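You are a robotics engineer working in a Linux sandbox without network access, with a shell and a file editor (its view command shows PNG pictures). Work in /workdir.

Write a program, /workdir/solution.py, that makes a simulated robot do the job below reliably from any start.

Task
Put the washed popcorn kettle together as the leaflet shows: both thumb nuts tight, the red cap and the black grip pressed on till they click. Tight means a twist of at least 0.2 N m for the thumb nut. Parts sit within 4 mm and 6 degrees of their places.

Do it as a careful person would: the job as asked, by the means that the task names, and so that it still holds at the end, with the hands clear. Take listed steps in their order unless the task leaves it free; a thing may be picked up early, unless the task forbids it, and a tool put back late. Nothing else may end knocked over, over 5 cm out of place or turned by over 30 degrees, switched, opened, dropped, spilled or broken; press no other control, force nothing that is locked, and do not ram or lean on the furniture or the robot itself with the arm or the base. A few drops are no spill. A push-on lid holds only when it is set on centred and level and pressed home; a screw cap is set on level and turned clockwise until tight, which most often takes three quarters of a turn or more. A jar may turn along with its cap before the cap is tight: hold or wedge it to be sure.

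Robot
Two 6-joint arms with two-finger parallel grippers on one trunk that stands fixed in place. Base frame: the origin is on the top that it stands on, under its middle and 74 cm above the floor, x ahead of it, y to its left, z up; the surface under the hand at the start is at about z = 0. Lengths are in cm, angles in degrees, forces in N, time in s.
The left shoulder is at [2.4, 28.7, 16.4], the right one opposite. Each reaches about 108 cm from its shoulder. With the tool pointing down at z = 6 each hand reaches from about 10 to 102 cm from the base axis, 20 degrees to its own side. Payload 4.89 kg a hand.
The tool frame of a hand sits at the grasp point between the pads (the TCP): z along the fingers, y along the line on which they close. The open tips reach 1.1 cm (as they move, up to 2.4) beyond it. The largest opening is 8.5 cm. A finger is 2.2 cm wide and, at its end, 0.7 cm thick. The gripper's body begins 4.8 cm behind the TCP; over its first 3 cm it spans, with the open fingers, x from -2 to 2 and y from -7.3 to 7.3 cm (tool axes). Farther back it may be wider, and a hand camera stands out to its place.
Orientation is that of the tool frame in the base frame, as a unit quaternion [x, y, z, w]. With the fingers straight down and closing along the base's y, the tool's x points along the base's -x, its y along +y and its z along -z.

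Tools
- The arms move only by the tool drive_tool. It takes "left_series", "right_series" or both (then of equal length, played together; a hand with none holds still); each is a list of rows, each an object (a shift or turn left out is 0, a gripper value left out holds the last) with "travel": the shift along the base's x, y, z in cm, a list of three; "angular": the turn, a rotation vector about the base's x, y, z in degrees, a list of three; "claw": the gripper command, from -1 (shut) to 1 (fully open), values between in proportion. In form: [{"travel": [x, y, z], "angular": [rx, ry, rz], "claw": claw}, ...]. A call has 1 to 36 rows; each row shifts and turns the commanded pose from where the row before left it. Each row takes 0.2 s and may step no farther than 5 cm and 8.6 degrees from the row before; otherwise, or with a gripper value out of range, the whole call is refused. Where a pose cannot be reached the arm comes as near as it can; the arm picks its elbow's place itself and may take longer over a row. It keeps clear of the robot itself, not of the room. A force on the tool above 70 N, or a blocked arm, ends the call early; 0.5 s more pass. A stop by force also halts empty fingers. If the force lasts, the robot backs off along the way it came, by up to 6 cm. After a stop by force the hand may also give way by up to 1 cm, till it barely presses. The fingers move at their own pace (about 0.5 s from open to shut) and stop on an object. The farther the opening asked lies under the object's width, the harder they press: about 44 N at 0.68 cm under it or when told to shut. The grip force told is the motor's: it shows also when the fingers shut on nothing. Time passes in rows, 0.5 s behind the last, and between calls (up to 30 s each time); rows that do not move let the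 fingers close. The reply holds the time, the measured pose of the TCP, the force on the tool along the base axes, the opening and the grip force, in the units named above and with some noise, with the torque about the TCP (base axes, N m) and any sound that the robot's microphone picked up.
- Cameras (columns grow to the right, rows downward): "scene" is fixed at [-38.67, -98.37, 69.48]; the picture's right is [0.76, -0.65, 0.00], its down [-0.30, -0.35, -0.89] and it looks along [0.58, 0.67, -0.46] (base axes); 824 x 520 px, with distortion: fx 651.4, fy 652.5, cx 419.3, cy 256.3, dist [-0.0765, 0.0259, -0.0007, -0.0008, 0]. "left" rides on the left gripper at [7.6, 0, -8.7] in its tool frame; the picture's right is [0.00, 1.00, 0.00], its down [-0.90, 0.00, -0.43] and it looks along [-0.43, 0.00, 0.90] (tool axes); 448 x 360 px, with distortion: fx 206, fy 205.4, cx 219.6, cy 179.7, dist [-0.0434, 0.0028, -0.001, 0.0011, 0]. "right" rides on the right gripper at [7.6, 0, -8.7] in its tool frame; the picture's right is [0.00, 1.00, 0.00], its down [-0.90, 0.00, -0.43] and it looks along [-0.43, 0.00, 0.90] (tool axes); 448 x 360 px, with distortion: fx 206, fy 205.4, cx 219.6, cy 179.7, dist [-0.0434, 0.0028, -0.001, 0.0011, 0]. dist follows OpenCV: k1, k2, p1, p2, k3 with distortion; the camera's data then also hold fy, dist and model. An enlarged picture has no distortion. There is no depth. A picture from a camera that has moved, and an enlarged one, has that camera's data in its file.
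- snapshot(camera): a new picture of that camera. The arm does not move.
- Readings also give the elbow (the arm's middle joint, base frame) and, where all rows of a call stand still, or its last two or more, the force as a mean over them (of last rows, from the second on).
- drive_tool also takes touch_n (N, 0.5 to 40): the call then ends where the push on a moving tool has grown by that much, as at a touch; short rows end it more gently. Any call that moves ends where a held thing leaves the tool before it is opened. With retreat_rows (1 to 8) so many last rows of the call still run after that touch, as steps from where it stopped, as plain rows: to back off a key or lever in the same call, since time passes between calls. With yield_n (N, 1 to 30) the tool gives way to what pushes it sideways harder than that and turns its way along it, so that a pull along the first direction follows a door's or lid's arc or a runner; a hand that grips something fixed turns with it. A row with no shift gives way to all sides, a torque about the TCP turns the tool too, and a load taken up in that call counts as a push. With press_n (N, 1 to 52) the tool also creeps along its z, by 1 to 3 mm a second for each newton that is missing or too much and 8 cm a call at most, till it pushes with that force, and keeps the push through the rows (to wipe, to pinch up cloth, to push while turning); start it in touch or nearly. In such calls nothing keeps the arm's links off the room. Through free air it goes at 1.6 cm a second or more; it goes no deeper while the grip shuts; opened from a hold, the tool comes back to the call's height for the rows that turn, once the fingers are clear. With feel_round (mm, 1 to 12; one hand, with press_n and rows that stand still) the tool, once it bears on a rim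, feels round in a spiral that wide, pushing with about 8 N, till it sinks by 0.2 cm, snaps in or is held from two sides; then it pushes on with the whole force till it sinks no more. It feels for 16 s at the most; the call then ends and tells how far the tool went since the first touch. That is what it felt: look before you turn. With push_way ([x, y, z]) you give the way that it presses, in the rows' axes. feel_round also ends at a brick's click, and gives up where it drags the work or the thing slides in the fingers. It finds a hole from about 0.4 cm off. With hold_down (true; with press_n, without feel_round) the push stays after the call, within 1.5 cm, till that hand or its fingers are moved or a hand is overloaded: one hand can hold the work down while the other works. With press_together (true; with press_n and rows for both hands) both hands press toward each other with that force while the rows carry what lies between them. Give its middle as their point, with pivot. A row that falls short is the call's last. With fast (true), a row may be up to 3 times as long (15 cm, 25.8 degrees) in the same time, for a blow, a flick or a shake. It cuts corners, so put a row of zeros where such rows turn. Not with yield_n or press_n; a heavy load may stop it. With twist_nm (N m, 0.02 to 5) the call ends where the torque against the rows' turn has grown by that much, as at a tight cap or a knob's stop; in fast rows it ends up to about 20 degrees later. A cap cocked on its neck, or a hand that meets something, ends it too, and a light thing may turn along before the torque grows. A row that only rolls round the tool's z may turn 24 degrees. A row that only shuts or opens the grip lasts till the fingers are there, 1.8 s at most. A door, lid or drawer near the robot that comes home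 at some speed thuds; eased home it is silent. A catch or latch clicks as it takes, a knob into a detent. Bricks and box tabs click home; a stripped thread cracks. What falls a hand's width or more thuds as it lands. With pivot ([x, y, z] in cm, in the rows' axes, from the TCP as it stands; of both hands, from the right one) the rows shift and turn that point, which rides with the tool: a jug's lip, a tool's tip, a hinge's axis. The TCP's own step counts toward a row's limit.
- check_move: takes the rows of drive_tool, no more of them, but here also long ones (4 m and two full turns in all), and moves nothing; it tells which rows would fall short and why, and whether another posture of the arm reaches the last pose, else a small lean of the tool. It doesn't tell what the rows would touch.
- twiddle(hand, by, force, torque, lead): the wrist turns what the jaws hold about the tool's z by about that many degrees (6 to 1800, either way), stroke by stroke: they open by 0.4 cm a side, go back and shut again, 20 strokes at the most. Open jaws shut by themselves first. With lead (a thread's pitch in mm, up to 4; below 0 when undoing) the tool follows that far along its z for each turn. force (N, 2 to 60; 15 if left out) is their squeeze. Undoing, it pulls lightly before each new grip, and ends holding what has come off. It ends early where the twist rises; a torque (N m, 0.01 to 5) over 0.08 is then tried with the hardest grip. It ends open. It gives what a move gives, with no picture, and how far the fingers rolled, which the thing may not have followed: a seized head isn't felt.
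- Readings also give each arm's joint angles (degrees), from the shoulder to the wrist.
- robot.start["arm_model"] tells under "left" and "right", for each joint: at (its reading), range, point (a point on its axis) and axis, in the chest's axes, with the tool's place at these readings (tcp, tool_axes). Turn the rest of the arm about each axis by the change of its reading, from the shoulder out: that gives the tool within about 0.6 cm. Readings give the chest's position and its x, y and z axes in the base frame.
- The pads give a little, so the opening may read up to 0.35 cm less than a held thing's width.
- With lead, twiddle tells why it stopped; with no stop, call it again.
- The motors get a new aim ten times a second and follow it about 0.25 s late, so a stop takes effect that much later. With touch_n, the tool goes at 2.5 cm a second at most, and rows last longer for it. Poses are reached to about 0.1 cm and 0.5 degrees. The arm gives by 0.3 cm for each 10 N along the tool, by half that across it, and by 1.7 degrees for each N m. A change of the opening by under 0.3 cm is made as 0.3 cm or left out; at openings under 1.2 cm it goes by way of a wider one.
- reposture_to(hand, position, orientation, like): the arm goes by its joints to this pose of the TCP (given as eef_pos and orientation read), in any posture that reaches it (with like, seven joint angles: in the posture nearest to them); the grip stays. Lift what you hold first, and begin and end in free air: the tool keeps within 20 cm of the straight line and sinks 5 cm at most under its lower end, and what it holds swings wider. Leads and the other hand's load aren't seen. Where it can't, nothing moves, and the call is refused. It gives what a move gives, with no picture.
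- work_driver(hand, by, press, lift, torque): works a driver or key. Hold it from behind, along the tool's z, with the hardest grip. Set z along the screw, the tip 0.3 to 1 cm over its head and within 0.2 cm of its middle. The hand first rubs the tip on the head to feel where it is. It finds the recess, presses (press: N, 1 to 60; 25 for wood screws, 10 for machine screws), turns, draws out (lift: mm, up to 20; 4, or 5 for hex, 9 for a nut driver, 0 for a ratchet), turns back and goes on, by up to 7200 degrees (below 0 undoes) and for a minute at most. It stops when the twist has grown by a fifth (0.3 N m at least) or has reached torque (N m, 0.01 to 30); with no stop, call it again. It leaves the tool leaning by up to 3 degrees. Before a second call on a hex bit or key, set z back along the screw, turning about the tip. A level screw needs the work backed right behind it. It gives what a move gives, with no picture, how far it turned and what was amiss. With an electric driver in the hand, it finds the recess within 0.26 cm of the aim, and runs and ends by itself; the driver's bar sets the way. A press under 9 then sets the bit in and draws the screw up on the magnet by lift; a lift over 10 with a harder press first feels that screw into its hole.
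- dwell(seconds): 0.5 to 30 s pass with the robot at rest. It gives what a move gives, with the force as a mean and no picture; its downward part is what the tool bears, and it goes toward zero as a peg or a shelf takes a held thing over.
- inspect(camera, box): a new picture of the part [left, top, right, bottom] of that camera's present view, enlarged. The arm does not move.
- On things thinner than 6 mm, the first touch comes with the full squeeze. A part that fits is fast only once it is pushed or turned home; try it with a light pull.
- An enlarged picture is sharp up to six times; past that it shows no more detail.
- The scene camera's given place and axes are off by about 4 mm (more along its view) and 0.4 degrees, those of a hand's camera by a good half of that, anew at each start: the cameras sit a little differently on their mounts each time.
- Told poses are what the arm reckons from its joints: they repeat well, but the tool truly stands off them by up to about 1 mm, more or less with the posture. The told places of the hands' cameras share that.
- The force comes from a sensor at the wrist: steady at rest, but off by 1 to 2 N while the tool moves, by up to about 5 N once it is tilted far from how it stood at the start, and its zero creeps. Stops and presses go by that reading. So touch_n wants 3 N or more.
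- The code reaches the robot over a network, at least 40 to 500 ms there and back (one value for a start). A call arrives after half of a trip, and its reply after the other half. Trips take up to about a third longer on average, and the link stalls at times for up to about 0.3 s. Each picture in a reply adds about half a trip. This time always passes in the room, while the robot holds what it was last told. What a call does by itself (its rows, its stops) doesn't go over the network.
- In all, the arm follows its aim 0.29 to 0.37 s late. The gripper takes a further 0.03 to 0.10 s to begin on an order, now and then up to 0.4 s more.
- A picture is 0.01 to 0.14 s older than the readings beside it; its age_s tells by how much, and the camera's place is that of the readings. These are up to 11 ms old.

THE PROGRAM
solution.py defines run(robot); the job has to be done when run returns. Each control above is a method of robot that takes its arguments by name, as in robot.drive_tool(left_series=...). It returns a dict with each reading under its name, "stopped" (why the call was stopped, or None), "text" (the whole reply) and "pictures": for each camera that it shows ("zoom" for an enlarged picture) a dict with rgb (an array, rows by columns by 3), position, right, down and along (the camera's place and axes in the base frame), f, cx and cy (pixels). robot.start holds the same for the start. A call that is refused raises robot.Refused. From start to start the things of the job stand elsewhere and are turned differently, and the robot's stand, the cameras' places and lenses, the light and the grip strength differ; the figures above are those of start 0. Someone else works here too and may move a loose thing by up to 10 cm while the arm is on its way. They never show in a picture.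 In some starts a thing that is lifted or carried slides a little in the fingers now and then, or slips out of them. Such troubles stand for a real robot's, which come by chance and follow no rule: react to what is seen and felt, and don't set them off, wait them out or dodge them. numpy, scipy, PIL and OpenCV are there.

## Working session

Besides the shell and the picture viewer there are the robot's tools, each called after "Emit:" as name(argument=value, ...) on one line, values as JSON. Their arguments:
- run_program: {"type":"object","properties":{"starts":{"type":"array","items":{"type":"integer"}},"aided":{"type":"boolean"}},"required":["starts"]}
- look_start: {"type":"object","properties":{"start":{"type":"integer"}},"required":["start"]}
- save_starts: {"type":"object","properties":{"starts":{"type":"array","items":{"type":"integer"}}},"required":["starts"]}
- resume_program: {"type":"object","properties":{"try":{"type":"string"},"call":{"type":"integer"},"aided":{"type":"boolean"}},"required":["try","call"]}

Start 0 reads:
t: 0.0
left_eef_pos: [53.99, 15.3, 36.32]
left_orientation: [0.0, 1.0, 0.0, 0.0]
left_force: [0.0, 0.0, 0.0]
left_wrist_torque: [0.0, 0.0, 0.0]
left_width: 8.52
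left_grip_force: 0.1
left_joint angles: [15.0, 5.5, 0.0, 81.8, 87.4, 90.0, 15.0]
left_elbow: [9.8, 40.3, 58.69]
right_eef_pos: [58.69, -41.81, 29.45]
right_orientation: [0.0, 1.0, 0.0, 0.0]
right_force: [0.0, 0.0, 0.0]
right_wrist_torque: [0.0, 0.0, 0.0]
right_width: 8.52
right_grip_force: 0.0
right_joint angles: [-14.5, 2.8, 0.0, 94.8, 97.6, 90.0, -14.6]
right_elbow: [8.2, -41.79, 58.91]
chest position: [-0.01, -0.02, 16.41]
chest axes: [[1.0, 0.0, 0.0], [0.0, 1.0, 0.0], [0.0, 0.0, 1.0]]
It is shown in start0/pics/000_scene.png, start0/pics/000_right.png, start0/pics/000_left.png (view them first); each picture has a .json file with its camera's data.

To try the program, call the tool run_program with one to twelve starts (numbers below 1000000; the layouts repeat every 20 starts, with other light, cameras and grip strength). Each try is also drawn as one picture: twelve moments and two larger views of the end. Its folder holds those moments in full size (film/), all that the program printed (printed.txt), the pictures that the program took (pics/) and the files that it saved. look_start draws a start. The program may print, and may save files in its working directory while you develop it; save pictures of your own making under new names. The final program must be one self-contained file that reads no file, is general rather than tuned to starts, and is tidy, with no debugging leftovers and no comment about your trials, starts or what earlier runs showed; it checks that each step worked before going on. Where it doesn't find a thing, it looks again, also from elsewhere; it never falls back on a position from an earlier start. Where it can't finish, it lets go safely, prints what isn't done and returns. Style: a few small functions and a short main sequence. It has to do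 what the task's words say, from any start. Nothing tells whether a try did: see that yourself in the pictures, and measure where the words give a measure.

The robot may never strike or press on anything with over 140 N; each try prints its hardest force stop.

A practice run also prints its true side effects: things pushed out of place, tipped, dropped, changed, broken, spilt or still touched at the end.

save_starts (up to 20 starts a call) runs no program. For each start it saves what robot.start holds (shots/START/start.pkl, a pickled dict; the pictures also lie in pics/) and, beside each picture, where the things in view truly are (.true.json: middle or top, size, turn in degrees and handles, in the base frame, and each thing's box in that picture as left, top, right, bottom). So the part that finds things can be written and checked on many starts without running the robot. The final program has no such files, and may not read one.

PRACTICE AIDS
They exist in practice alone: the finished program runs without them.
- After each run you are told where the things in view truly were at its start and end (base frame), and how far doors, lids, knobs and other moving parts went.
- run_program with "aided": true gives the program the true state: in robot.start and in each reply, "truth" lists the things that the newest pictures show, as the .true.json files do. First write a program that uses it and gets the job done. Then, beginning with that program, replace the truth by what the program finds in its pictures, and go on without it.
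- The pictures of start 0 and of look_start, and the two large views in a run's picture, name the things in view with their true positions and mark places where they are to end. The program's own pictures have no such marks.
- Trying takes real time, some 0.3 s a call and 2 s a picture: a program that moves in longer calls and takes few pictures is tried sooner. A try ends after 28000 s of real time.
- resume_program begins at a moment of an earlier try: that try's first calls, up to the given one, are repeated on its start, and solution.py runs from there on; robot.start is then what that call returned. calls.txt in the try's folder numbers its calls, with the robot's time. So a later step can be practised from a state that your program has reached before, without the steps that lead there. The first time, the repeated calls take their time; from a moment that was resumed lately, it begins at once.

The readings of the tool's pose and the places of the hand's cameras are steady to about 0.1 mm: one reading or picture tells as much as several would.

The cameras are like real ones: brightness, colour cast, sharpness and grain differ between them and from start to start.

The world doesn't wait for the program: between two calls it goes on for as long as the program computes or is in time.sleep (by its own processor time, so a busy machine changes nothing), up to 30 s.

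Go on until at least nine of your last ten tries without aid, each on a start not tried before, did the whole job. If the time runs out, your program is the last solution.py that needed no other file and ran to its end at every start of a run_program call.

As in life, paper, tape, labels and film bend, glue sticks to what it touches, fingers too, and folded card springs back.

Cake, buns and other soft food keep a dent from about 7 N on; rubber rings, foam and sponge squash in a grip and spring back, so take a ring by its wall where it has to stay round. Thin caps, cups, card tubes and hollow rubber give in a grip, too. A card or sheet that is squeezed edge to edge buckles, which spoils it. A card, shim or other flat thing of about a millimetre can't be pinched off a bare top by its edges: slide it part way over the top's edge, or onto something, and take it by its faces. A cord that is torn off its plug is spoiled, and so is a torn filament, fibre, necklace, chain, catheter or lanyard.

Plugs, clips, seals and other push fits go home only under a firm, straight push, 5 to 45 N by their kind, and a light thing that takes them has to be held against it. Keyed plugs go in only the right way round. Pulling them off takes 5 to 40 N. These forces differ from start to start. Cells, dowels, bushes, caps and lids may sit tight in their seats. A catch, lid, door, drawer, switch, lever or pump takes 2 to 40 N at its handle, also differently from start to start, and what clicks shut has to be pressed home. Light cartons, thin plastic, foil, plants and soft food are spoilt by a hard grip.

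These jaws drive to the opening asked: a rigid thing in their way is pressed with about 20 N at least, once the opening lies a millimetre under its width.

```bash
cd /workdir; ls -laR . | head -50; cat start0/pics/*.json | head -150; nproc; free -g
```

```text
.:
total 16
drwxr-xr-x  4 agent agent 4096 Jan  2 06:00 .
drwxr-xr-x 22 root  root  4096 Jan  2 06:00 ..
drwxr-xr-x  2 agent agent 4096 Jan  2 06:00 pics
drwxr-xr-x  3 agent agent 4096 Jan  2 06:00 start0

./pics:
total 8
drwxr-xr-x 2 agent agent 4096 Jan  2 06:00 .
drwxr-xr-x 4 agent agent 4096 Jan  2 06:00 ..

./start0:
total 12
drwxr-xr-x 3 agent agent 4096 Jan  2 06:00 .
drwxr-xr-x 4 agent agent 4096 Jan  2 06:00 ..
drwxr-xr-x 2 agent agent 4096 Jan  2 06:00 pics

./start0/pics:
total 1140
drwxr-xr-x 2 agent agent   4096 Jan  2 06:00 .
drwxr-xr-x 3 agent agent   4096 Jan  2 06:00 ..
-rw-r--r-- 1 agent agent    267 Jan  1  1970 000_left.json
-rw-r--r-- 1 agent agent 226247 Jan  1  1970 000_left.png
-rw-r--r-- 1 agent agent    267 Jan  1  1970 000_right.json
-rw-r--r-- 1 agent agent 251286 Jan  1  1970 000_right.png
-rw-r--r-- 1 agent agent    276 Jan  1  1970 000_scene.json
-rw-r--r-- 1 agent agent 662988 Jan  1  1970 000_scene.png
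{"position": [46.46, 15.29, 45.08], "right": [-0.0, 1.0, 0.0011], "down": [0.9026, -0.0004, 0.4305], "along": [0.4305, 0.001, -0.9026], "f": 206.0, "cx": 219.6, "cy": 179.7, "fy": 205.4, "dist": [-0.0434, 0.0028, -0.001, 0.0011, 0], "model": "radial", "age_s": 0.092}{"position": [51.29, -41.8, 38.07], "right": [-0.0004, 1.0, 0.001], "down": [0.9027, -0.0, 0.4303], "along": [0.4303, 0.0012, -0.9027], "f": 206.0, "cx": 219.6, "cy": 179.7, "fy": 205.4, "dist": [-0.0434, 0.0028, -0.001, 0.0011, 0], "model": "radial", "age_s": 0.106}{"position": [-38.67, -98.37, 69.48], "right": [0.757, -0.6534, 0.0], "down": [-0.2983, -0.3456, -0.8897], "along": [0.5813, 0.6735, -0.4566], "f": 651.4, "cx": 419.3, "cy": 256.3, "fy": 652.5, "dist": [-0.0765, 0.0259, -0.0007, -0.0008, 0], "model": "radial", "age_s": 0.096}2
               total        used        free      shared  buff/cache   available
Mem:               3           0           3           0           0           3
Swap:              0           0           0
```

View /workdir/start0/pics/000_scene.png

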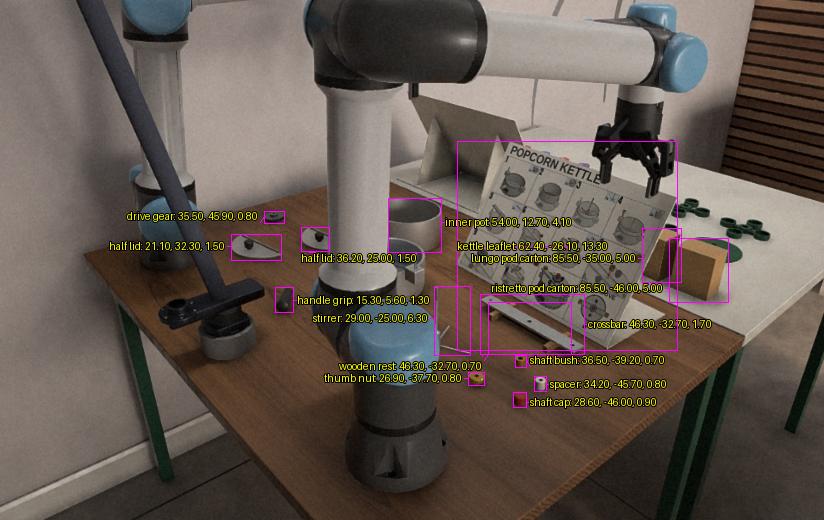

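View /workdir/start0/pics/000_right.png

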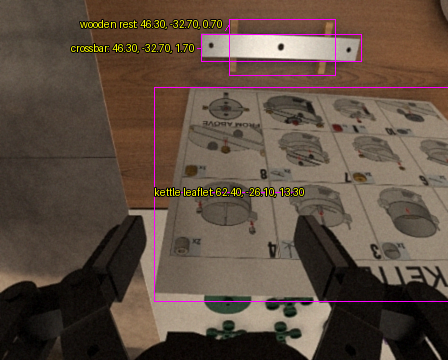

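View /workdir/start0/pics/000_left.png

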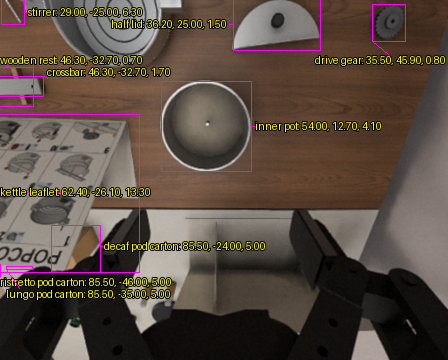

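Emit:
save_starts(starts=[0,1,2,3,4,5,6,7,8,9,10,11,12,13,14,15,16,17,18,19])

```text
shots/0: start.pkl, pics/000_scene.true.json, pics/000_right.true.json, pics/000_left.true.json
shots/1: start.pkl, pics/000_scene.true.json, pics/000_right.true.json, pics/000_left.true.json
shots/2: start.pkl, pics/000_scene.true.json, pics/000_right.true.json, pics/000_left.true.json
shots/3: start.pkl, pics/000_scene.true.json, pics/000_right.true.json, pics/000_left.true.json
shots/4: start.pkl, pics/000_scene.true.json, pics/000_right.true.json, pics/000_left.true.json
shots/5: start.pkl, pics/000_scene.true.json, pics/000_right.true.json, pics/000_left.true.json
shots/6: start.pkl, pics/000_scene.true.json, pics/000_right.true.json, pics/000_left.true.json
shots/7: start.pkl, pics/000_scene.true.json, pics/000_right.true.json, pics/000_left.true.json
shots/8: start.pkl, pics/000_scene.true.json, pics/000_right.true.json, pics/000_left.true.json
shots/9: start.pkl, pics/000_scene.true.json, pics/000_right.true.json, pics/000_left.true.json
shots/10: start.pkl, pics/000_scene.true.json, pics/000_right.true.json, pics/000_left.true.json
shots/11: start.pkl, pics/000_scene.true.json, pics/000_right.true.json, pics/000_left.true.json
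shots/12: start.pkl, pics/000_scene.true.json, pics/000_right.true.json, pics/000_left.true.json
shots/13: start.pkl, pics/000_scene.true.json, pics/000_right.true.json, pics/000_left.true.json
shots/14: start.pkl, pics/000_scene.true.json, pics/000_right.true.json, pics/000_left.true.json
shots/15: start.pkl, pics/000_scene.true.json, pics/000_right.true.json, pics/000_left.true.json
shots/16: start.pkl, pics/000_scene.true.json, pics/000_right.true.json, pics/000_left.true.json
shots/17: start.pkl, pics/000_scene.true.json, pics/000_right.true.json, pics/000_left.true.json
shots/18: start.pkl, pics/000_scene.true.json, pics/000_right.true.json, pics/000_left.true.json
shots/19: start.pkl, pics/000_scene.true.json, pics/000_right.true.json, pics/000_left.true.json
```

```bash
cd /workdir; ls shots/0 shots/0/pics; cat shots/0/pics/000_scene.true.json; echo; cat shots/0/pics/000_left.true.json; echo; python3 -c "
import pickle
s=pickle.load(open('shots/0/start.pkl','rb'))
for k,v in s.items():
    if k=='pictures':
        for c,p in v.items(): print(c,{a:(b if a!='rgb' else b.shape) for a,b in p.items()})
    else: print(k,':',v)
"; python3 -V; python3 -c "import cv2,scipy,numpy;print(cv2.__version__,scipy.__version__,numpy.__version__)"; pip list 2>/dev/null
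```

```text
shots/0:
pics
start.pkl

shots/0/pics:
000_left.json
000_left.png
000_left.true.json
000_right.json
000_right.png
000_right.true.json
000_scene.json
000_scene.png
000_scene.true.json
{"time_s": 0.0, "things": [{"name": "inner pot", "centre": [54.0, 12.7, 4.1], "size": [16.0, 16.0, 8.2], "yaw": -177.0, "tilt": 0, "foot_top_z": [0.0, 8.2], "box": [388, 198, 441, 252]}, {"name": "stirrer", "centre": [29.0, -25.0, 6.3], "size": [13.6, 13.6, 12.5], "yaw": -65.0, "tilt": 0, "foot_top_z": [0.0, 12.5], "box": [434, 286, 470, 355]}, {"name": "crossbar", "centre": [46.3, -32.7, 1.7], "size": [23.6, 3.0, 0.5], "yaw": -91.0, "tilt": 0, "foot_top_z": [1.4, 1.9], "box": [480, 294, 584, 354]}, {"name": "spacer", "centre": [34.2, -45.7, 0.8], "size": [1.8, 1.8, 1.6], "yaw": 179.0, "tilt": 0, "foot_top_z": [0.0, 1.6], "box": [534, 376, 546, 391]}, {"name": "half lid", "centre": [21.1, 32.3, 1.5], "size": [16.1, 6.6, 3.0], "yaw": -81.0, "tilt": 0, "foot_top_z": [0.0, 3.0], "box": [231, 234, 281, 260]}, {"name": "half lid", "centre": [36.2, 25.0, 1.5], "size": [16.1, 6.6, 3.0], "yaw": -83.0, "tilt": 0, "foot_top_z": [0.0, 3.0], "box": [301, 227, 329, 251]}, {"name": "shaft bush", "centre": [36.5, -39.2, 0.7], "size": [1.8, 1.8, 1.4], "yaw": 169.0, "tilt": 0, "foot_top_z": [0.0, 1.4], "box": [515, 355, 526, 367]}, {"name": "drive gear", "centre": [35.5, 45.9, 0.8], "size": [5.0, 5.0, 1.6], "yaw": 143.0, "tilt": 0, "foot_top_z": [0.0, 1.6], "box": [264, 211, 284, 223]}, {"name": "thumb nut", "centre": [26.9, -37.7, 0.8], "size": [2.6, 2.6, 1.5], "yaw": -99.0, "tilt": 0, "foot_top_z": [0.0, 1.5], "box": [468, 372, 484, 385]}, {"name": "shaft cap", "centre": [28.6, -46.0, 0.9], "size": [2.0, 2.0, 1.7], "yaw": 119.0, "tilt": 0, "foot_top_z": [0.0, 1.7], "box": [513, 392, 526, 407]},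 {"name": "handle grip", "centre": [15.3, 5.6, 1.3], "size": [2.8, 2.8, 7.0], "yaw": 49.0, "tilt": 87, "foot_top_z": [-0.3, 2.9], "box": [275, 287, 293, 312]}, {"name": "kettle leaflet", "centre": [62.4, -26.1, 13.3], "size": [42.0, 19.3, 26.5], "yaw": -92.0, "tilt": 0, "foot_top_z": [0.0, 26.5], "box": [457, 141, 677, 350]}, {"name": "wooden rest", "centre": [46.3, -32.7, 0.7], "size": [15.0, 7.0, 1.4], "yaw": -91.0, "tilt": 0, "foot_top_z": [0.0, 1.4], "box": [488, 302, 571, 354]}, {"name": "ristretto pod carton", "centre": [85.5, -46.0, 5.0], "size": [8.5, 6.0, 10.0], "yaw": 93.0, "tilt": 0, "foot_top_z": [0.0, 10.0], "box": [669, 238, 728, 302]}, {"name": "lungo pod carton", "centre": [85.5, -35.0, 5.0], "size": [8.5, 6.0, 10.0], "yaw": 88.0, "tilt": 0, "foot_top_z": [0.0, 10.0], "box": [642, 228, 681, 282]}, {"name": "decaf pod carton", "centre": [85.5, -24.0, 5.0], "size": [8.5, 6.0, 10.0], "yaw": 95.0, "tilt": 0, "foot_top_z": [0.0, 10.0]}]}
{"time_s": 0.0, "things": [{"name": "inner pot", "centre": [54.0, 12.7, 4.1], "size": [16.0, 16.0, 8.2], "yaw": -177.0, "tilt": 0, "foot_top_z": [0.0, 8.2], "box": [161, 81, 251, 171]}, {"name": "stirrer", "centre": [29.0, -25.0, 6.3], "size": [13.6, 13.6, 12.5], "yaw": -65.0, "tilt": 0, "foot_top_z": [0.0, 12.5], "box": [1, -5, 24, 24]}, {"name": "crossbar", "centre": [46.3, -32.7, 1.7], "size": [23.6, 3.0, 0.5], "yaw": -91.0, "tilt": 0, "foot_top_z": [1.4, 1.9], "box": [-14, 76, 43, 96]}, {"name": "spacer", "centre": [34.2, -45.7, 0.8], "size": [1.8, 1.8, 1.6], "yaw": 179.0, "tilt": 0, "foot_top_z": [0.0, 1.6]}, {"name": "half lid", "centre": [21.1, 32.3, 1.5], "size": [16.1, 6.6, 3.0], "yaw": -81.0, "tilt": 0, "foot_top_z": [0.0, 3.0]}, {"name": "half lid", "centre": [36.2, 25.0, 1.5], "size": [16.1, 6.6, 3.0], "yaw": -83.0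, "tilt": 0, "foot_top_z": [0.0, 3.0], "box": [233, -1, 320, 50]}, {"name": "shaft bush", "centre": [36.5, -39.2, 0.7], "size": [1.8, 1.8, 1.4], "yaw": 169.0, "tilt": 0, "foot_top_z": [0.0, 1.4]}, {"name": "drive gear", "centre": [35.5, 45.9, 0.8], "size": [5.0, 5.0, 1.6], "yaw": 143.0, "tilt": 0, "foot_top_z": [0.0, 1.6], "box": [372, 4, 405, 41]}, {"name": "thumb nut", "centre": [26.9, -37.7, 0.8], "size": [2.6, 2.6, 1.5], "yaw": -99.0, "tilt": 0, "foot_top_z": [0.0, 1.5]}, {"name": "shaft cap", "centre": [28.6, -46.0, 0.9], "size": [2.0, 2.0, 1.7], "yaw": 119.0, "tilt": 0, "foot_top_z": [0.0, 1.7]}, {"name": "handle grip", "centre": [15.3, 5.6, 1.3], "size": [2.8, 2.8, 7.0], "yaw": 49.0, "tilt": 87, "foot_top_z": [-0.3, 2.9]}, {"name": "kettle leaflet", "centre": [62.4, -26.1, 13.3], "size": [42.0, 19.3, 26.5], "yaw": -92.0, "tilt": 0, "foot_top_z": [0.0, 26.5], "box": [-14, 114, 139, 272]}, {"name": "wooden rest", "centre": [46.3, -32.7, 0.7], "size": [15.0, 7.0, 1.4], "yaw": -91.0, "tilt": 0, "foot_top_z": [0.0, 1.4], "box": [-14, 67, 33, 106]}, {"name": "ristretto pod carton", "centre": [85.5, -46.0, 5.0], "size": [8.5, 6.0, 10.0], "yaw": 93.0, "tilt": 0, "foot_top_z": [0.0, 10.0], "box": [-13, 264, 0, 267]}, {"name": "lungo pod carton", "centre": [85.5, -35.0, 5.0], "size": [8.5, 6.0, 10.0], "yaw": 88.0, "tilt": 0, "foot_top_z": [0.0, 10.0], "box": [6, 266, 32, 269]}, {"name": "decaf pod carton", "centre": [85.5, -24.0, 5.0], "size": [8.5, 6.0, 10.0], "yaw": 95.0, "tilt": 0, "foot_top_z": [0.0, 10.0], "box": [51, 225, 100, 272]}]}
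stopped : None
text : t: 0.0
left_eef_pos: [53.99, 15.3, 36.32]
left_orientation: [0.0, 1.0, 0.0, 0.0]
left_force: [0.0, 0.0, 0.0]
left_wrist_torque: [0.0, 0.0, 0.0]
left_width: 8.52
left_grip_force: 0.1
left_joint angles: [15.0, 5.5, 0.0, 81.8, 87.4, 90.0, 15.0]
left_elbow: [9.8, 40.3, 58.69]
right_eef_pos: [58.69, -41.81, 29.45]
right_orientation: [0.0, 1.0, 0.0, 0.0]
right_force: [0.0, 0.0, 0.0]
right_wrist_torque: [0.0, 0.0, 0.0]
right_width: 8.52
right_grip_force: 0.0
right_joint angles: [-14.5, 2.8, 0.0, 94.8, 97.6, 90.0, -14.6]
right_elbow: [8.2, -41.79, 58.91]
chest position: [-0.01, -0.02, 16.41]
chest axes: [[1.0, 0.0, 0.0], [0.0, 1.0, 0.0], [0.0, 0.0, 1.0]]
t : 0.0
left_eef_pos : [53.99, 15.3, 36.32]
left_orientation : [0.0, 1.0, 0.0, 0.0]
left_force : [0.0, 0.0, 0.0]
left_wrist_torque : [0.0, 0.0, 0.0]
left_width : 8.52
left_grip_force : 0.1
left_joint angles : [15.0, 5.5, 0.0, 81.8, 87.4, 90.0, 15.0]
left_elbow : [9.8, 40.3, 58.69]
right_eef_pos : [58.69, -41.81, 29.45]
right_orientation : [0.0, 1.0, 0.0, 0.0]
right_force : [0.0, 0.0, 0.0]
right_wrist_torque : [0.0, 0.0, 0.0]
right_width : 8.52
right_grip_force : 0.0
right_joint angles : [-14.5, 2.8, 0.0, 94.8, 97.6, 90.0, -14.6]
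right_elbow : [8.2, -41.79, 58.91]
chest position : [-0.01, -0.02, 16.41]
chest axes : [[1.0, 0.0, 0.0], [0.0, 1.0, 0.0], [0.0, 0.0, 1.0]]
scene {'position': array([-38.67, -98.37,  69.48]), 'right': array([ 0.757 , -0.6534,  0.    ]), 'down': array([-0.2983, -0.3456, -0.8897]), 'along': array([ 0.5813,  0.6735, -0.4566]), 'f': 651.4, 'cx': 419.3, 'cy': 256.3, 'fy': 652.5, 'dist': array([-0.0765,  0.0259, -0.0007, -0.0008,  0.    ]), 'model': 'radial', 'age_s': 0.096, 'rgb': (520, 824, 3)}
right {'position': array([ 51.29, -41.8 ,  38.07]), 'right': array([-4.e-04,  1.e+00,  1.e-03]), 'down': array([ 0.9027, -0.    ,  0.4303]), 'along': array([ 0.4303,  0.0012, -0.9027]), 'f': 206.0, 'cx': 219.6, 'cy': 179.7, 'fy': 205.4, 'dist': array([-0.0434,  0.0028, -0.001 ,  0.0011,  0.    ]), 'model': 'radial', 'age_s': 0.106, 'rgb': (360, 448, 3)}
left {'position': array([46.46, 15.29, 45.08]), 'right': array([-0.    ,  1.    ,  0.0011]), 'down': array([ 9.026e-01, -4.000e-04,  4.305e-01]), 'along': array([ 0.4305,  0.001 , -0.9026]), 'f': 206.0, 'cx': 219.6, 'cy': 179.7, 'fy': 205.4, 'dist': array([-0.0434,  0.0028, -0.001 ,  0.0011,  0.    ]), 'model': 'radial', 'age_s': 0.092, 'rgb': (360, 448, 3)}
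arm_model : {'left': {'at': [14.99, 5.53, 0.0, 81.82, 87.38, 90.04, 15.0], 'range': [[-170.0, 170.0], [-95.0, 112.0], [0.0, 0.0], [2.0, 164.0], [-66.0, 273.0], [-170.0, 170.0], [-175.0, 175.0]], 'point': [[6.0, 42.0, 0.0], [2.43, 28.67, 0.0], [2.43, 28.67, 0.0], [9.78, 40.26, 42.31], [47.6, 30.14, 44.11], [44.32, 17.87, 44.11], [53.99, 15.29, 34.12]], 'axis': [[0.0, 0.0, -1.0], [0.2586, 0.966, 0.0], [0.0, 0.0, 0.0], [0.2586, 0.966, 0.0], [-0.2586, -0.966, 0.0], [0.966, -0.2586, 0.0005], [-0.0006, -0.0006, 1.0]], 'slides': [False, False, False, False, False, False, False], 'tcp': [53.99, 15.3, 19.91], 'tool_axes': [[-1.0, -0.0002, -0.0006], [-0.0002, 1.0, 0.0006], [0.0006, 0.0006, -1.0]]}, 'right': {'at': [-14.54, 2.82, 0.0, 94.78, 97.61, 89.95, -14.58], 'range': [[-170.0, 170.0], [-95.0, 112.0], [0.0, 0.0], [2.0, 164.0], [-66.0, 273.0], [-170.0, 170.0], [-175.0, 175.0]], 'point': [[6.0, -42.0, 0.0], [9.47, -28.64, 0.0], [9.47, -28.64, 0.0], [8.2, -41.85, 42.45], [45.81, -51.61, 37.27], [49.0, -39.31, 37.27], [58.68, -41.82, 27.27]], 'axis': [[0.0, 0.0, 1.0], [0.2511, 0.968, 0.0], [0.0, 0.0, 0.0], [0.2511, 0.968, 0.0], [-0.2511, -0.968, 0.0], [-0.968, 0.2511, -0.0002], [0.0004, 0.0007, -1.0]], 'slides': [False, False, False, False, False, False, False], 'tcp': [58.69, -41.81, 13.07], 'tool_axes': [[-1.0, -0.0005, -0.0004], [-0.0005, 1.0, 0.0007], [0.0004, 0.0007, -1.0]]}}
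Python 3.13.15
4.12.0 1.16.1 2.3.5
```

```bash
cd /workdir; cat > solution.py <<'EOF'
import numpy as np
from PIL import Image
def run(robot):
    print(robot.start.get('truth'))
    r=robot.inspect(camera='scene',box=[450,135,690,355])
    print(r['text'])
    for k,p in r['pictures'].items(): print(k,{a:(b if a!='rgb' else b.shape) for a,b in p.items()})
    for b in ([490,140,600,230],[560,150,680,260],[460,200,580,310],[540,220,660,345]):
        robot.inspect(camera='scene',box=b)
    r=robot.inspect(camera='right',box=[160,80,448,310])
    print(r['text'])
    for k,p in r['pictures'].items(): print(k,{a:(b if a!='rgb' else b.shape) for a,b in p.items()})
EOF
python3 - <<'EOF'
import json,glob
for s in range(20):
    th={}
    print('---',s)
    seen=set()
    for c in ('scene','left','right'):
        for t in json.load(open(f'/workdir/shots/{s}/pics/000_{c}.true.json'))['things']:
            key=(t['name'],tuple(t['centre']))
            if key in seen: continue
            seen.add(key)
            print('  ',t['name'],t['centre'],t['size'],t['yaw'],t['tilt'],{k:v for k,v in t.items() if k not in('name','centre','size','yaw','tilt','box','foot_top_z')})
    if s==3: break
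EOF
```

```text
--- 0
   inner pot [54.0, 12.7, 4.1] [16.0, 16.0, 8.2] -177.0 0 {}
   stirrer [29.0, -25.0, 6.3] [13.6, 13.6, 12.5] -65.0 0 {}
   crossbar [46.3, -32.7, 1.7] [23.6, 3.0, 0.5] -91.0 0 {}
   spacer [34.2, -45.7, 0.8] [1.8, 1.8, 1.6] 179.0 0 {}
   half lid [21.1, 32.3, 1.5] [16.1, 6.6, 3.0] -81.0 0 {}
   half lid [36.2, 25.0, 1.5] [16.1, 6.6, 3.0] -83.0 0 {}
   shaft bush [36.5, -39.2, 0.7] [1.8, 1.8, 1.4] 169.0 0 {}
   drive gear [35.5, 45.9, 0.8] [5.0, 5.0, 1.6] 143.0 0 {}
   thumb nut [26.9, -37.7, 0.8] [2.6, 2.6, 1.5] -99.0 0 {}
   shaft cap [28.6, -46.0, 0.9] [2.0, 2.0, 1.7] 119.0 0 {}
   handle grip [15.3, 5.6, 1.3] [2.8, 2.8, 7.0] 49.0 87 {}
   kettle leaflet [62.4, -26.1, 13.3] [42.0, 19.3, 26.5] -92.0 0 {}
   wooden rest [46.3, -32.7, 0.7] [15.0, 7.0, 1.4] -91.0 0 {}
   ristretto pod carton [85.5, -46.0, 5.0] [8.5, 6.0, 10.0] 93.0 0 {}
   lungo pod carton [85.5, -35.0, 5.0] [8.5, 6.0, 10.0] 88.0 0 {}
   decaf pod carton [85.5, -24.0, 5.0] [8.5, 6.0, 10.0] 95.0 0 {}
--- 1
   inner pot [54.5, 17.1, 4.1] [16.0, 16.0, 8.2] -172.0 0 {}
   stirrer [29.0, -30.0, 6.3] [13.6, 13.6, 12.5] -65.0 0 {}
   crossbar [46.2, -32.3, 1.7] [23.6, 3.0, 0.5] -111.0 0 {}
   spacer [10.9, -18.2, 0.8] [1.8, 1.8, 1.6] 79.0 0 {}
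   half lid [4.4, 16.9, 1.5] [16.1, 6.6, 3.0] 112.0 0 {}
   spacer [14.5, -22.3, 0.8] [1.8, 1.8, 1.6] 140.0 0 {}
   half lid [21.2, 15.7, 1.5] [16.1, 6.6, 3.0] -49.0 0 {}
   shaft bush [38.5, -47.0, 0.7] [1.8, 1.8, 1.4] -174.0 0 {}
   drive gear [40.3, 43.0, 0.8] [5.0, 5.0, 1.6] 79.0 0 {}
   thumb nut [45.7, -54.6, 0.8] [2.6, 2.6, 1.5] -97.0 0 {}
   thumb nut [4.4, -30.3, 0.8] [2.6, 2.6, 1.5] 173.0 0 {}
   handle grip [25.5, 36.6, 1.3] [2.8, 2.8, 7.0] -111.0 87 {}
   kettle leaflet [63.9, -34.0, 13.3] [42.0, 19.3, 26.5] -90.0 0 {}
   lungo pod carton [85.5, -40.0, 5.0] [8.5, 6.0, 10.0] 88.0 0 {}
   ristretto pod carton [85.5, -51.0, 5.0] [8.5, 6.0, 10.0] 93.0 0 {}
   decaf pod carton [85.5, -29.0, 5.0] [8.5, 6.0, 10.0] 95.0 0 {}
--- 2
   inner pot [53.8, 26.6, 4.1] [16.0, 16.0, 8.2] 84.0 0 {}
   stirrer [24.5, -26.9, 6.3] [13.6, 13.6, 12.5] -11.0 0 {}
   crossbar [44.9, -22.3, 1.7] [23.6, 3.0, 0.5] -85.0 0 {}
   spacer [4.2, -26.2, 0.8] [1.8, 1.8, 1.6] 118.0 0 {}
   half lid [33.6, 24.7, 1.5] [16.1, 6.6, 3.0] 99.0 0 {}
   spacer [37.3, -26.2, 0.8] [1.8, 1.8, 1.6] -18.0 0 {}
   half lid [43.1, 43.2, 1.5] [16.1, 6.6, 3.0] 164.0 0 {}
   shaft bush [22.7, -46.8, 0.7] [1.8, 1.8, 1.4] 66.0 0 {}
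   thumb nut [28.3, -40.5, 0.8] [2.6, 2.6, 1.5] -166.0 0 {}
   thumb nut [33.2, -11.9, 0.8] [2.6, 2.6, 1.5] -82.0 0 {}
   shaft cap [33.8, -42.3, 0.9] [2.0, 2.0, 1.7] 128.0 0 {}
   handle grip [11.0, 12.7, 1.3] [2.8, 2.8, 7.0] 116.0 87 {}
   kettle leaflet [63.3, -30.0, 13.3] [42.0, 19.3, 26.5] -92.0 0 {}
   wooden rest [44.9, -22.3, 0.7] [15.0, 7.0, 1.4] -85.0 0 {}
   pod stand leaflet [88.6, 32.0, 13.3] [42.0, 19.3, 26.5] 90.0 0 {}
   kettle shell [32.2, 3.0, 6.2] [23.4, 23.0, 12.3] -90.0 0 {}
--- 3
   inner pot [57.3, 24.3, 4.1] [16.0, 16.0, 8.2] 98.0 0 {}
   stirrer [23.9, -18.9, 6.3] [13.6, 13.6, 12.5] 85.0 0 {}
   crossbar [43.1, -25.6, 1.7] [23.6, 3.0, 0.5] -88.0 0 {}
   spacer [24.4, -42.7, 0.8] [1.8, 1.8, 1.6] -16.0 0 {}
   half lid [20.9, 29.9, 1.5] [16.1, 6.6, 3.0] -162.0 0 {}
   spacer [8.9, -8.9, 0.8] [1.8, 1.8, 1.6] -145.0 0 {}
   half lid [41.2, 30.4, 1.5] [16.1, 6.6, 3.0] 95.0 0 {}
   shaft bush [13.9, -28.0, 0.7] [1.8, 1.8, 1.4] -172.0 0 {}
   drive gear [19.4, 40.6, 0.8] [5.0, 5.0, 1.6] -165.0 0 {}
   thumb nut [35.7, -22.0, 0.8] [2.6, 2.6, 1.5] 146.0 0 {}
   thumb nut [28.6, -41.4, 0.8] [2.6, 2.6, 1.5] -169.0 0 {}
   shaft cap [33.0, -36.4, 0.9] [2.0, 2.0, 1.7] -129.0 0 {}
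   handle grip [36.6, 45.7, 1.3] [2.8, 2.8, 7.0] -61.0 87 {}
   kettle leaflet [62.5, -26.8, 13.3] [42.0, 19.3, 26.5] -95.0 0 {}
   wooden rest [43.1, -25.6, 0.7] [15.0, 7.0, 1.4] -88.0 0 {}
   kettle shell [32.2, 3.0, 6.2] [23.4, 23.0, 12.3] -90.0 0 {}
```

Emit:
run_program(starts=[0], aided=true)

```text
start 0: the program ran to its end; ended at 2 s after 6 calls; force stops 0; side effects: none; picture: runs/002_start0/film.png
truly, at the start (base frame, cm): inner pot middle [54.0, 12.7, 4.1], turned -177.0 degrees; stirrer middle [29.0, -25.0, 6.3], turned -65.0 degrees; crossbar middle [46.3, -32.7, 1.7], turned -91.0 degrees; spacer middle [34.2, -45.7, 0.8], turned 179.0 degrees; half lid middle [21.1, 32.3, 1.5], turned -81.0 degrees; half lid middle [36.2, 25.0, 1.5], turned -83.0 degrees; shaft bush middle [36.5, -39.2, 0.7], turned 169.0 degrees; drive gear middle [35.5, 45.9, 0.8], turned 143.0 degrees; thumb nut middle [26.9, -37.7, 0.8], turned -99.0 degrees; shaft cap middle [28.6, -46.0, 0.9], turned 119.0 degrees; handle grip middle [15.3, 5.6, 1.3], turned 49.0 degrees; kettle leaflet middle [62.4, -26.1, 13.3], turned -92.0 degrees; wooden rest middle [46.3, -32.7, 0.7], turned -91.0 degrees; ristretto pod carton middle [85.5, -46.0, 5.0], turned 93.0 degrees; lungo pod carton middle [85.5, -35.0, 5.0], turned 88.0 degrees; decaf pod carton middle [85.5, -24.0, 5.0], turned 95.0 degrees
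truly, at the end (base frame, cm): inner pot middle [54.0, 12.7, 4.1], turned -177.0 degrees; stirrer middle [29.0, -25.0, 6.3], turned -65.0 degrees; crossbar middle [46.3, -32.7, 1.7], turned -91.0 degrees; spacer middle [34.2, -45.7, 0.8], turned 179.0 degrees; half lid middle [21.1, 32.3, 1.5], turned -81.0 degrees; half lid middle [36.2, 25.0, 1.5], turned -83.0 degrees; shaft bush middle [36.5, -39.2, 0.7], turned 169.0 degrees; drive gear middle [35.5, 45.9, 0.8], turned 143.0 degrees; thumb nut middle [26.9, -37.7, 0.8], turned -99.0 degrees; shaft cap middle [28.6, -46.0, 0.9], turned 119.0 degrees; handle grip middle [15.3, 5.6, 1.3], turned 49.0 degrees; kettle leaflet middle [62.4, -26.1, 13.3], turned -92.0 degrees; wooden rest middle [46.3, -32.7, 0.7], turned -91.0 degrees; ristretto pod carton middle [85.5, -46.0, 5.0], turned 93.0 degrees; lungo pod carton middle [85.5, -35.0, 5.0], turned 88.0 degrees; decaf pod carton middle [85.5, -24.0, 5.0], turned 95.0 degrees
.0, 'tilt': 0, 'foot_top_z': [0.0, 12.5]}, {'name': 'crossbar', 'centre': [46.3, -32.7, 1.7], 'size': [23.6, 3.0, 0.5], 'yaw': -91.0, 'tilt': 0, 'foot_top_z': [1.4, 1.9]}, {'name': 'spacer', 'centre': [34.2, -45.7, 0.8], 'size': [1.8, 1.8, 1.6], 'yaw': 179.0, 'tilt': 0, 'foot_top_z': [0.0, 1.6]}, {'name': 'half lid', 'centre': [21.1, 32.3, 1.5], 'size': [16.1, 6.6, 3.0], 'yaw': -81.0, 'tilt': 0, 'foot_top_z': [0.0, 3.0]}, {'name': 'half lid', 'centre': [36.2, 25.0, 1.5], 'size': [16.1, 6.6, 3.0], 'yaw': -83.0, 'tilt': 0, 'foot_top_z': [0.0, 3.0]}, {'name': 'shaft bush', 'centre': [36.5, -39.2, 0.7], 'size': [1.8, 1.8, 1.4], 'yaw': 169.0, 'tilt': 0, 'foot_top_z': [0.0, 1.4]}, {'name': 'drive gear', 'centre': [35.5, 45.9, 0.8], 'size': [5.0, 5.0, 1.6], 'yaw': 143.0, 'tilt': 0, 'foot_top_z': [0.0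, 1.6]}, {'name': 'thumb nut', 'centre': [26.9, -37.7, 0.8], 'size': [2.6, 2.6, 1.5], 'yaw': -99.0, 'tilt': 0, 'foot_top_z': [0.0, 1.5]}, {'name': 'shaft cap', 'centre': [28.6, -46.0, 0.9], 'size': [2.0, 2.0, 1.7], 'yaw': 119.0, 'tilt': 0, 'foot_top_z': [0.0, 1.7]}, {'name': 'handle grip', 'centre': [15.3, 5.6, 1.3], 'size': [2.8, 2.8, 7.0], 'yaw': 49.0, 'tilt': 87, 'foot_top_z': [-0.3, 2.9]}, {'name': 'kettle leaflet', 'centre': [62.4, -26.1, 13.3], 'size': [42.0, 19.3, 26.5], 'yaw': -92.0, 'tilt': 0, 'foot_top_z': [0.0, 26.5]}, {'name': 'wooden rest', 'centre': [46.3, -32.7, 0.7], 'size': [15.0, 7.0, 1.4], 'yaw': -91.0, 'tilt': 0, 'foot_top_z': [0.0, 1.4]}, {'name': 'ristretto pod carton', 'centre': [85.5, -46.0, 5.0], 'size': [8.5, 6.0, 10.0], 'yaw': 93.0, 'tilt': 0, 'foot_top_z': [0.0, 10.0]}, {'name': 'lungo pod carton', 'centre': [85.5, -35.0, 5.0], 'size': [8.5, 6.0, 10.0], 'yaw': 88.0, 'tilt': 0, 'foot_top_z': [0.0, 10.0]}, {'name': 'decaf pod carton', 'centre': [85.5, -24.0, 5.0], 'size': [8.5, 6.0, 10.0], 'yaw': 95.0, 'tilt': 0, 'foot_top_z': [0.0, 10.0]}]
2.32 times; it has an f, cx and cy of its own
zoom {'position': array([-38.67, -98.37,  69.48]), 'right': array([ 0.757 , -0.6534,  0.    ]), 'down': array([-0.2983, -0.3456, -0.8897]), 'along': array([ 0.5813,  0.6735, -0.4566]), 'f': 1510.8, 'cx': 57.2, 'cy': 284.9, 'age_s': 0.093, 'rgb': (517, 824, 3)}
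1.45 times; it has an f, cx and cy of its own
zoom {'position': array([ 51.28, -41.8 ,  38.07]), 'right': array([-4.e-04,  1.e+00,  1.e-03]), 'down': array([ 0.9027, -0.    ,  0.4303]), 'along': array([ 0.4303,  0.0012, -0.9027]), 'f': 298.7, 'cx': 90.3, 'cy': 153.7, 'age_s': 0.088, 'rgb': (358, 448, 3)}
```

```bash
cd /workdir; ls -R runs | head -60; cat runs/002_start0/calls.txt
```

```text
runs:
002_start0

runs/002_start0:
calls.txt
film
film.png
pics
printed.txt
solution.py

runs/002_start0/film:
00_0s.png
01_0s.png
02_0s.png
03_0s.png
04_0s.png
05_0s.png
06_2s.png
07_2s.png
08_2s.png
09_2s.png
10_2s.png
11_2s.png

runs/002_start0/pics:
000_left.json
000_left.png
000_right.json
000_right.png
000_scene.json
000_scene.png
001_zoom.json
001_zoom.png
002_zoom.json
002_zoom.png
003_zoom.json
003_zoom.png
004_zoom.json
004_zoom.png
005_zoom.json
005_zoom.png
006_zoom.json
006_zoom.png
1 0.1 s inspect
2 0.5 s inspect
3 0.8 s inspect
4 1.1 s inspect
5 1.4 s inspect
6 1.9 s inspect
```

View /workdir/runs/002_start0/film.png

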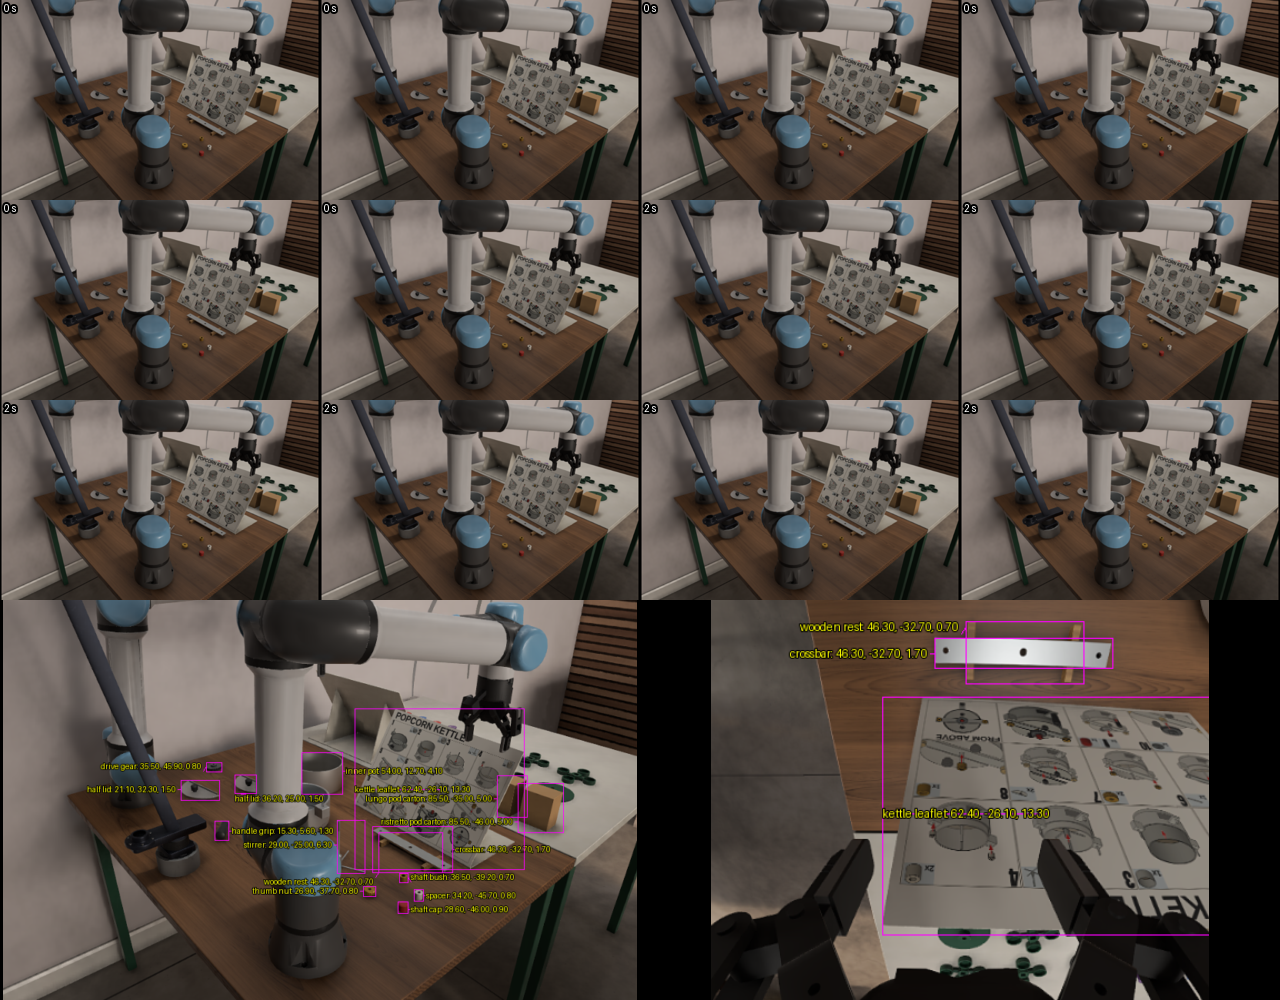

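View /workdir/runs/002_start0/pics/001_zoom.png

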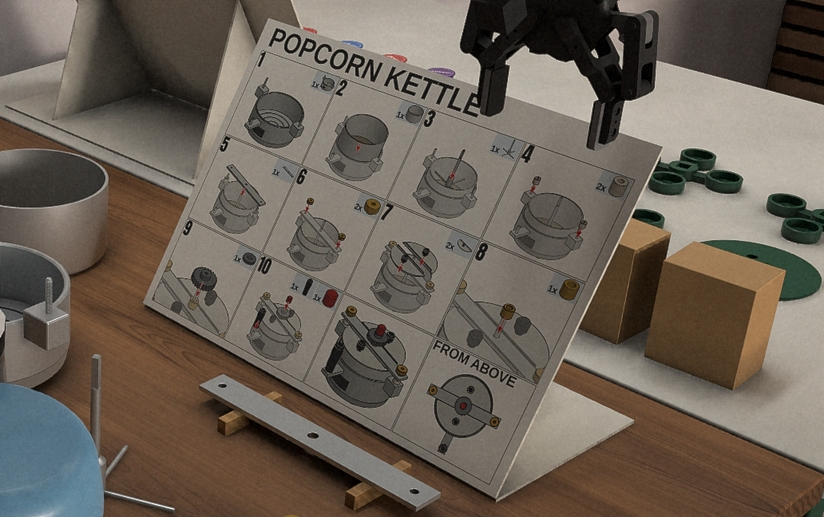

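View /workdir/runs/002_start0/pics/002_zoom.png

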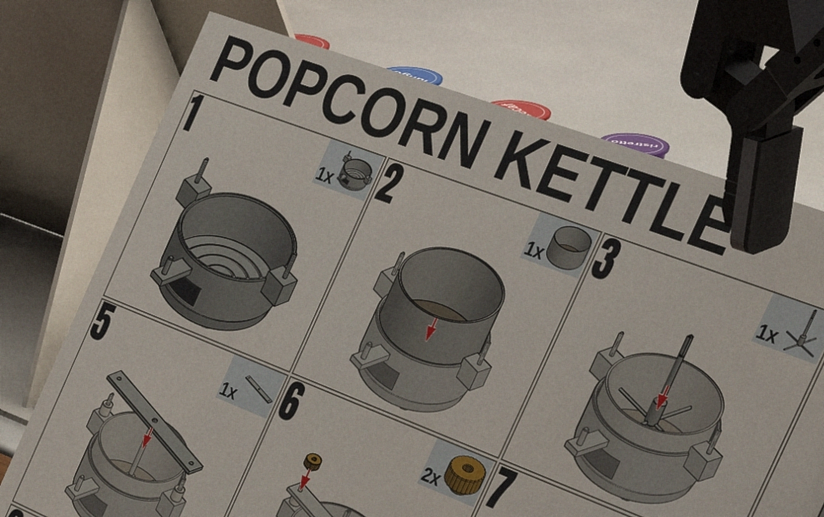

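```bash
cd /workdir; cat > solution.py <<'EOF'
import numpy as np, cv2
from PIL import Image
def run(robot):
    robot.drive_tool(right_series=[{'travel':[-1.5,-2,2]}]*8)
    # leaflet corners in zoom picture 1 -> scene
    z=np.array([[262,50],[655,165],[497,490],[148,300]],np.float32)
    sc=(z-[57.2,284.9])/1510.8*651.4+[419.3,256.3]
    H=cv2.getPerspectiveTransform(np.float32([[0,0],[4,0],[4,3],[0,3]]),np.float32(sc))
    for j in range(3):
        for i in range(4):
            c=cv2.perspectiveTransform(np.float32([[[i+.5,j+.5]]]),H)[0,0]
            r=robot.inspect(camera='scene',box=[int(c[0]-50),int(c[1]-38),int(c[0]+50),int(c[1]+38)])
            print(r['text'])
EOF
```

```text
(no output)
```

Emit:
run_program(starts=[0])

```text
start 0: the program ran to its end; ended at 6 s after 13 calls; force stops 0; side effects: none; picture: runs/003_start0/film.png
truly, at the start (base frame, cm): inner pot middle [54.0, 12.7, 4.1], turned -177.0 degrees; stirrer middle [29.0, -25.0, 6.3], turned -65.0 degrees; crossbar middle [46.3, -32.7, 1.7], turned -91.0 degrees; spacer middle [34.2, -45.7, 0.8], turned 179.0 degrees; half lid middle [21.1, 32.3, 1.5], turned -81.0 degrees; half lid middle [36.2, 25.0, 1.5], turned -83.0 degrees; shaft bush middle [36.5, -39.2, 0.7], turned 169.0 degrees; drive gear middle [35.5, 45.9, 0.8], turned 143.0 degrees; thumb nut middle [26.9, -37.7, 0.8], turned -99.0 degrees; shaft cap middle [28.6, -46.0, 0.9], turned 119.0 degrees; handle grip middle [15.3, 5.6, 1.3], turned 49.0 degrees; kettle leaflet middle [62.4, -26.1, 13.3], turned -92.0 degrees; wooden rest middle [46.3, -32.7, 0.7], turned -91.0 degrees; ristretto pod carton middle [85.5, -46.0, 5.0], turned 93.0 degrees; lungo pod carton middle [85.5, -35.0,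 5.0], turned 88.0 degrees; decaf pod carton middle [85.5, -24.0, 5.0], turned 95.0 degrees
truly, at the end (base frame, cm): inner pot middle [54.0, 12.7, 4.1], turned -177.0 degrees; stirrer middle [29.0, -25.0, 6.3], turned -65.0 degrees; crossbar middle [46.3, -32.7, 1.7], turned -91.0 degrees; spacer middle [34.2, -45.7, 0.8], turned 179.0 degrees; half lid middle [21.1, 32.3, 1.5], turned -81.0 degrees; half lid middle [36.2, 25.0, 1.5], turned -83.0 degrees; shaft bush middle [36.5, -39.2, 0.7], turned 169.0 degrees; drive gear middle [35.5, 45.9, 0.8], turned 143.0 degrees; thumb nut middle [26.9, -37.7, 0.8], turned -99.0 degrees; shaft cap middle [28.6, -46.0, 0.9], turned 119.0 degrees; handle grip middle [15.3, 5.6, 1.3], turned 49.0 degrees; kettle shell middle [32.2, -2.0, 6.2], turned -90.0 degrees
6.76 times; it has an f, cx and cy of its own
6.75 times; it has an f, cx and cy of its own
6.74 times; it has an f, cx and cy of its own
6.73 times; it has an f, cx and cy of its own
6.80 times; it has an f, cx and cy of its own
6.78 times; it has an f, cx and cy of its own
6.76 times; it has an f, cx and cy of its own
6.74 times; it has an f, cx and cy of its own
6.80 times; it has an f, cx and cy of its own
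6.79 times; it has an f, cx and cy of its own
6.77 times; it has an f, cx and cy of its own
6.73 times; it has an f, cx and cy of its own
```

```bash
cd /workdir; ls runs/003_start0/pics; cat > mont.py <<'EOF'
import sys,cv2,numpy as np
def mont(files,out,cols=2,scale=1.0,gain=1.0):
    ims=[cv2.imread(f) if isinstance(f,str) else f for f in files]
    h=max(i.shape[0] for i in ims);w=max(i.shape[1] for i in ims)
    rows=(len(ims)+cols-1)//cols
    M=np.zeros((rows*h,cols*w,3),np.uint8)
    for k,i in enumerate(ims):
        i=np.clip(i*gain,0,255).astype(np.uint8)
        if isinstance(files[k],str): cv2.putText(i,files[k].split('/')[-1][:-4],(3,12),0,0.4,(0,255,255),1)
        M[k//cols*h:k//cols*h+i.shape[0],k%cols*w:k%cols*w+i.shape[1]]=i
    if scale!=1: M=cv2.resize(M,None,fx=scale,fy=scale,interpolation=cv2.INTER_AREA if scale<1 else cv2.INTER_CUBIC)
    cv2.imwrite(out,M)
if __name__=='__main__':
    mont(sys.argv[5:],sys.argv[1],int(sys.argv[2]),float(sys.argv[3]),float(sys.argv[4]))
EOF
ls runs/003_start0/pics/*zoom.png | head -20; Z=(runs/003_start0/pics/*zoom.png); python3 mont.py /tmp/a.png 2 1 1.6 ${Z[@]:0:4};python3 mont.py /tmp/b.png 2 1 1.6 ${Z[@]:4:4};python3 mont.py /tmp/c.png 2 1 1.6 ${Z[@]:8:4}
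```

```text
000_left.json
000_left.png
000_right.json
000_right.png
000_scene.json
000_scene.png
002_zoom.json
002_zoom.png
003_zoom.json
003_zoom.png
004_zoom.json
004_zoom.png
005_zoom.json
005_zoom.png
006_zoom.json
006_zoom.png
007_zoom.json
007_zoom.png
008_zoom.json
008_zoom.png
009_zoom.json
009_zoom.png
010_zoom.json
010_zoom.png
012_zoom.json
012_zoom.png
013_zoom.json
013_zoom.png
014_zoom.json
014_zoom.png
runs/003_start0/pics/002_zoom.png
runs/003_start0/pics/003_zoom.png
runs/003_start0/pics/004_zoom.png
runs/003_start0/pics/005_zoom.png
runs/003_start0/pics/006_zoom.png
runs/003_start0/pics/007_zoom.png
runs/003_start0/pics/008_zoom.png
runs/003_start0/pics/009_zoom.png
runs/003_start0/pics/010_zoom.png
runs/003_start0/pics/012_zoom.png
runs/003_start0/pics/013_zoom.png
runs/003_start0/pics/014_zoom.png
```

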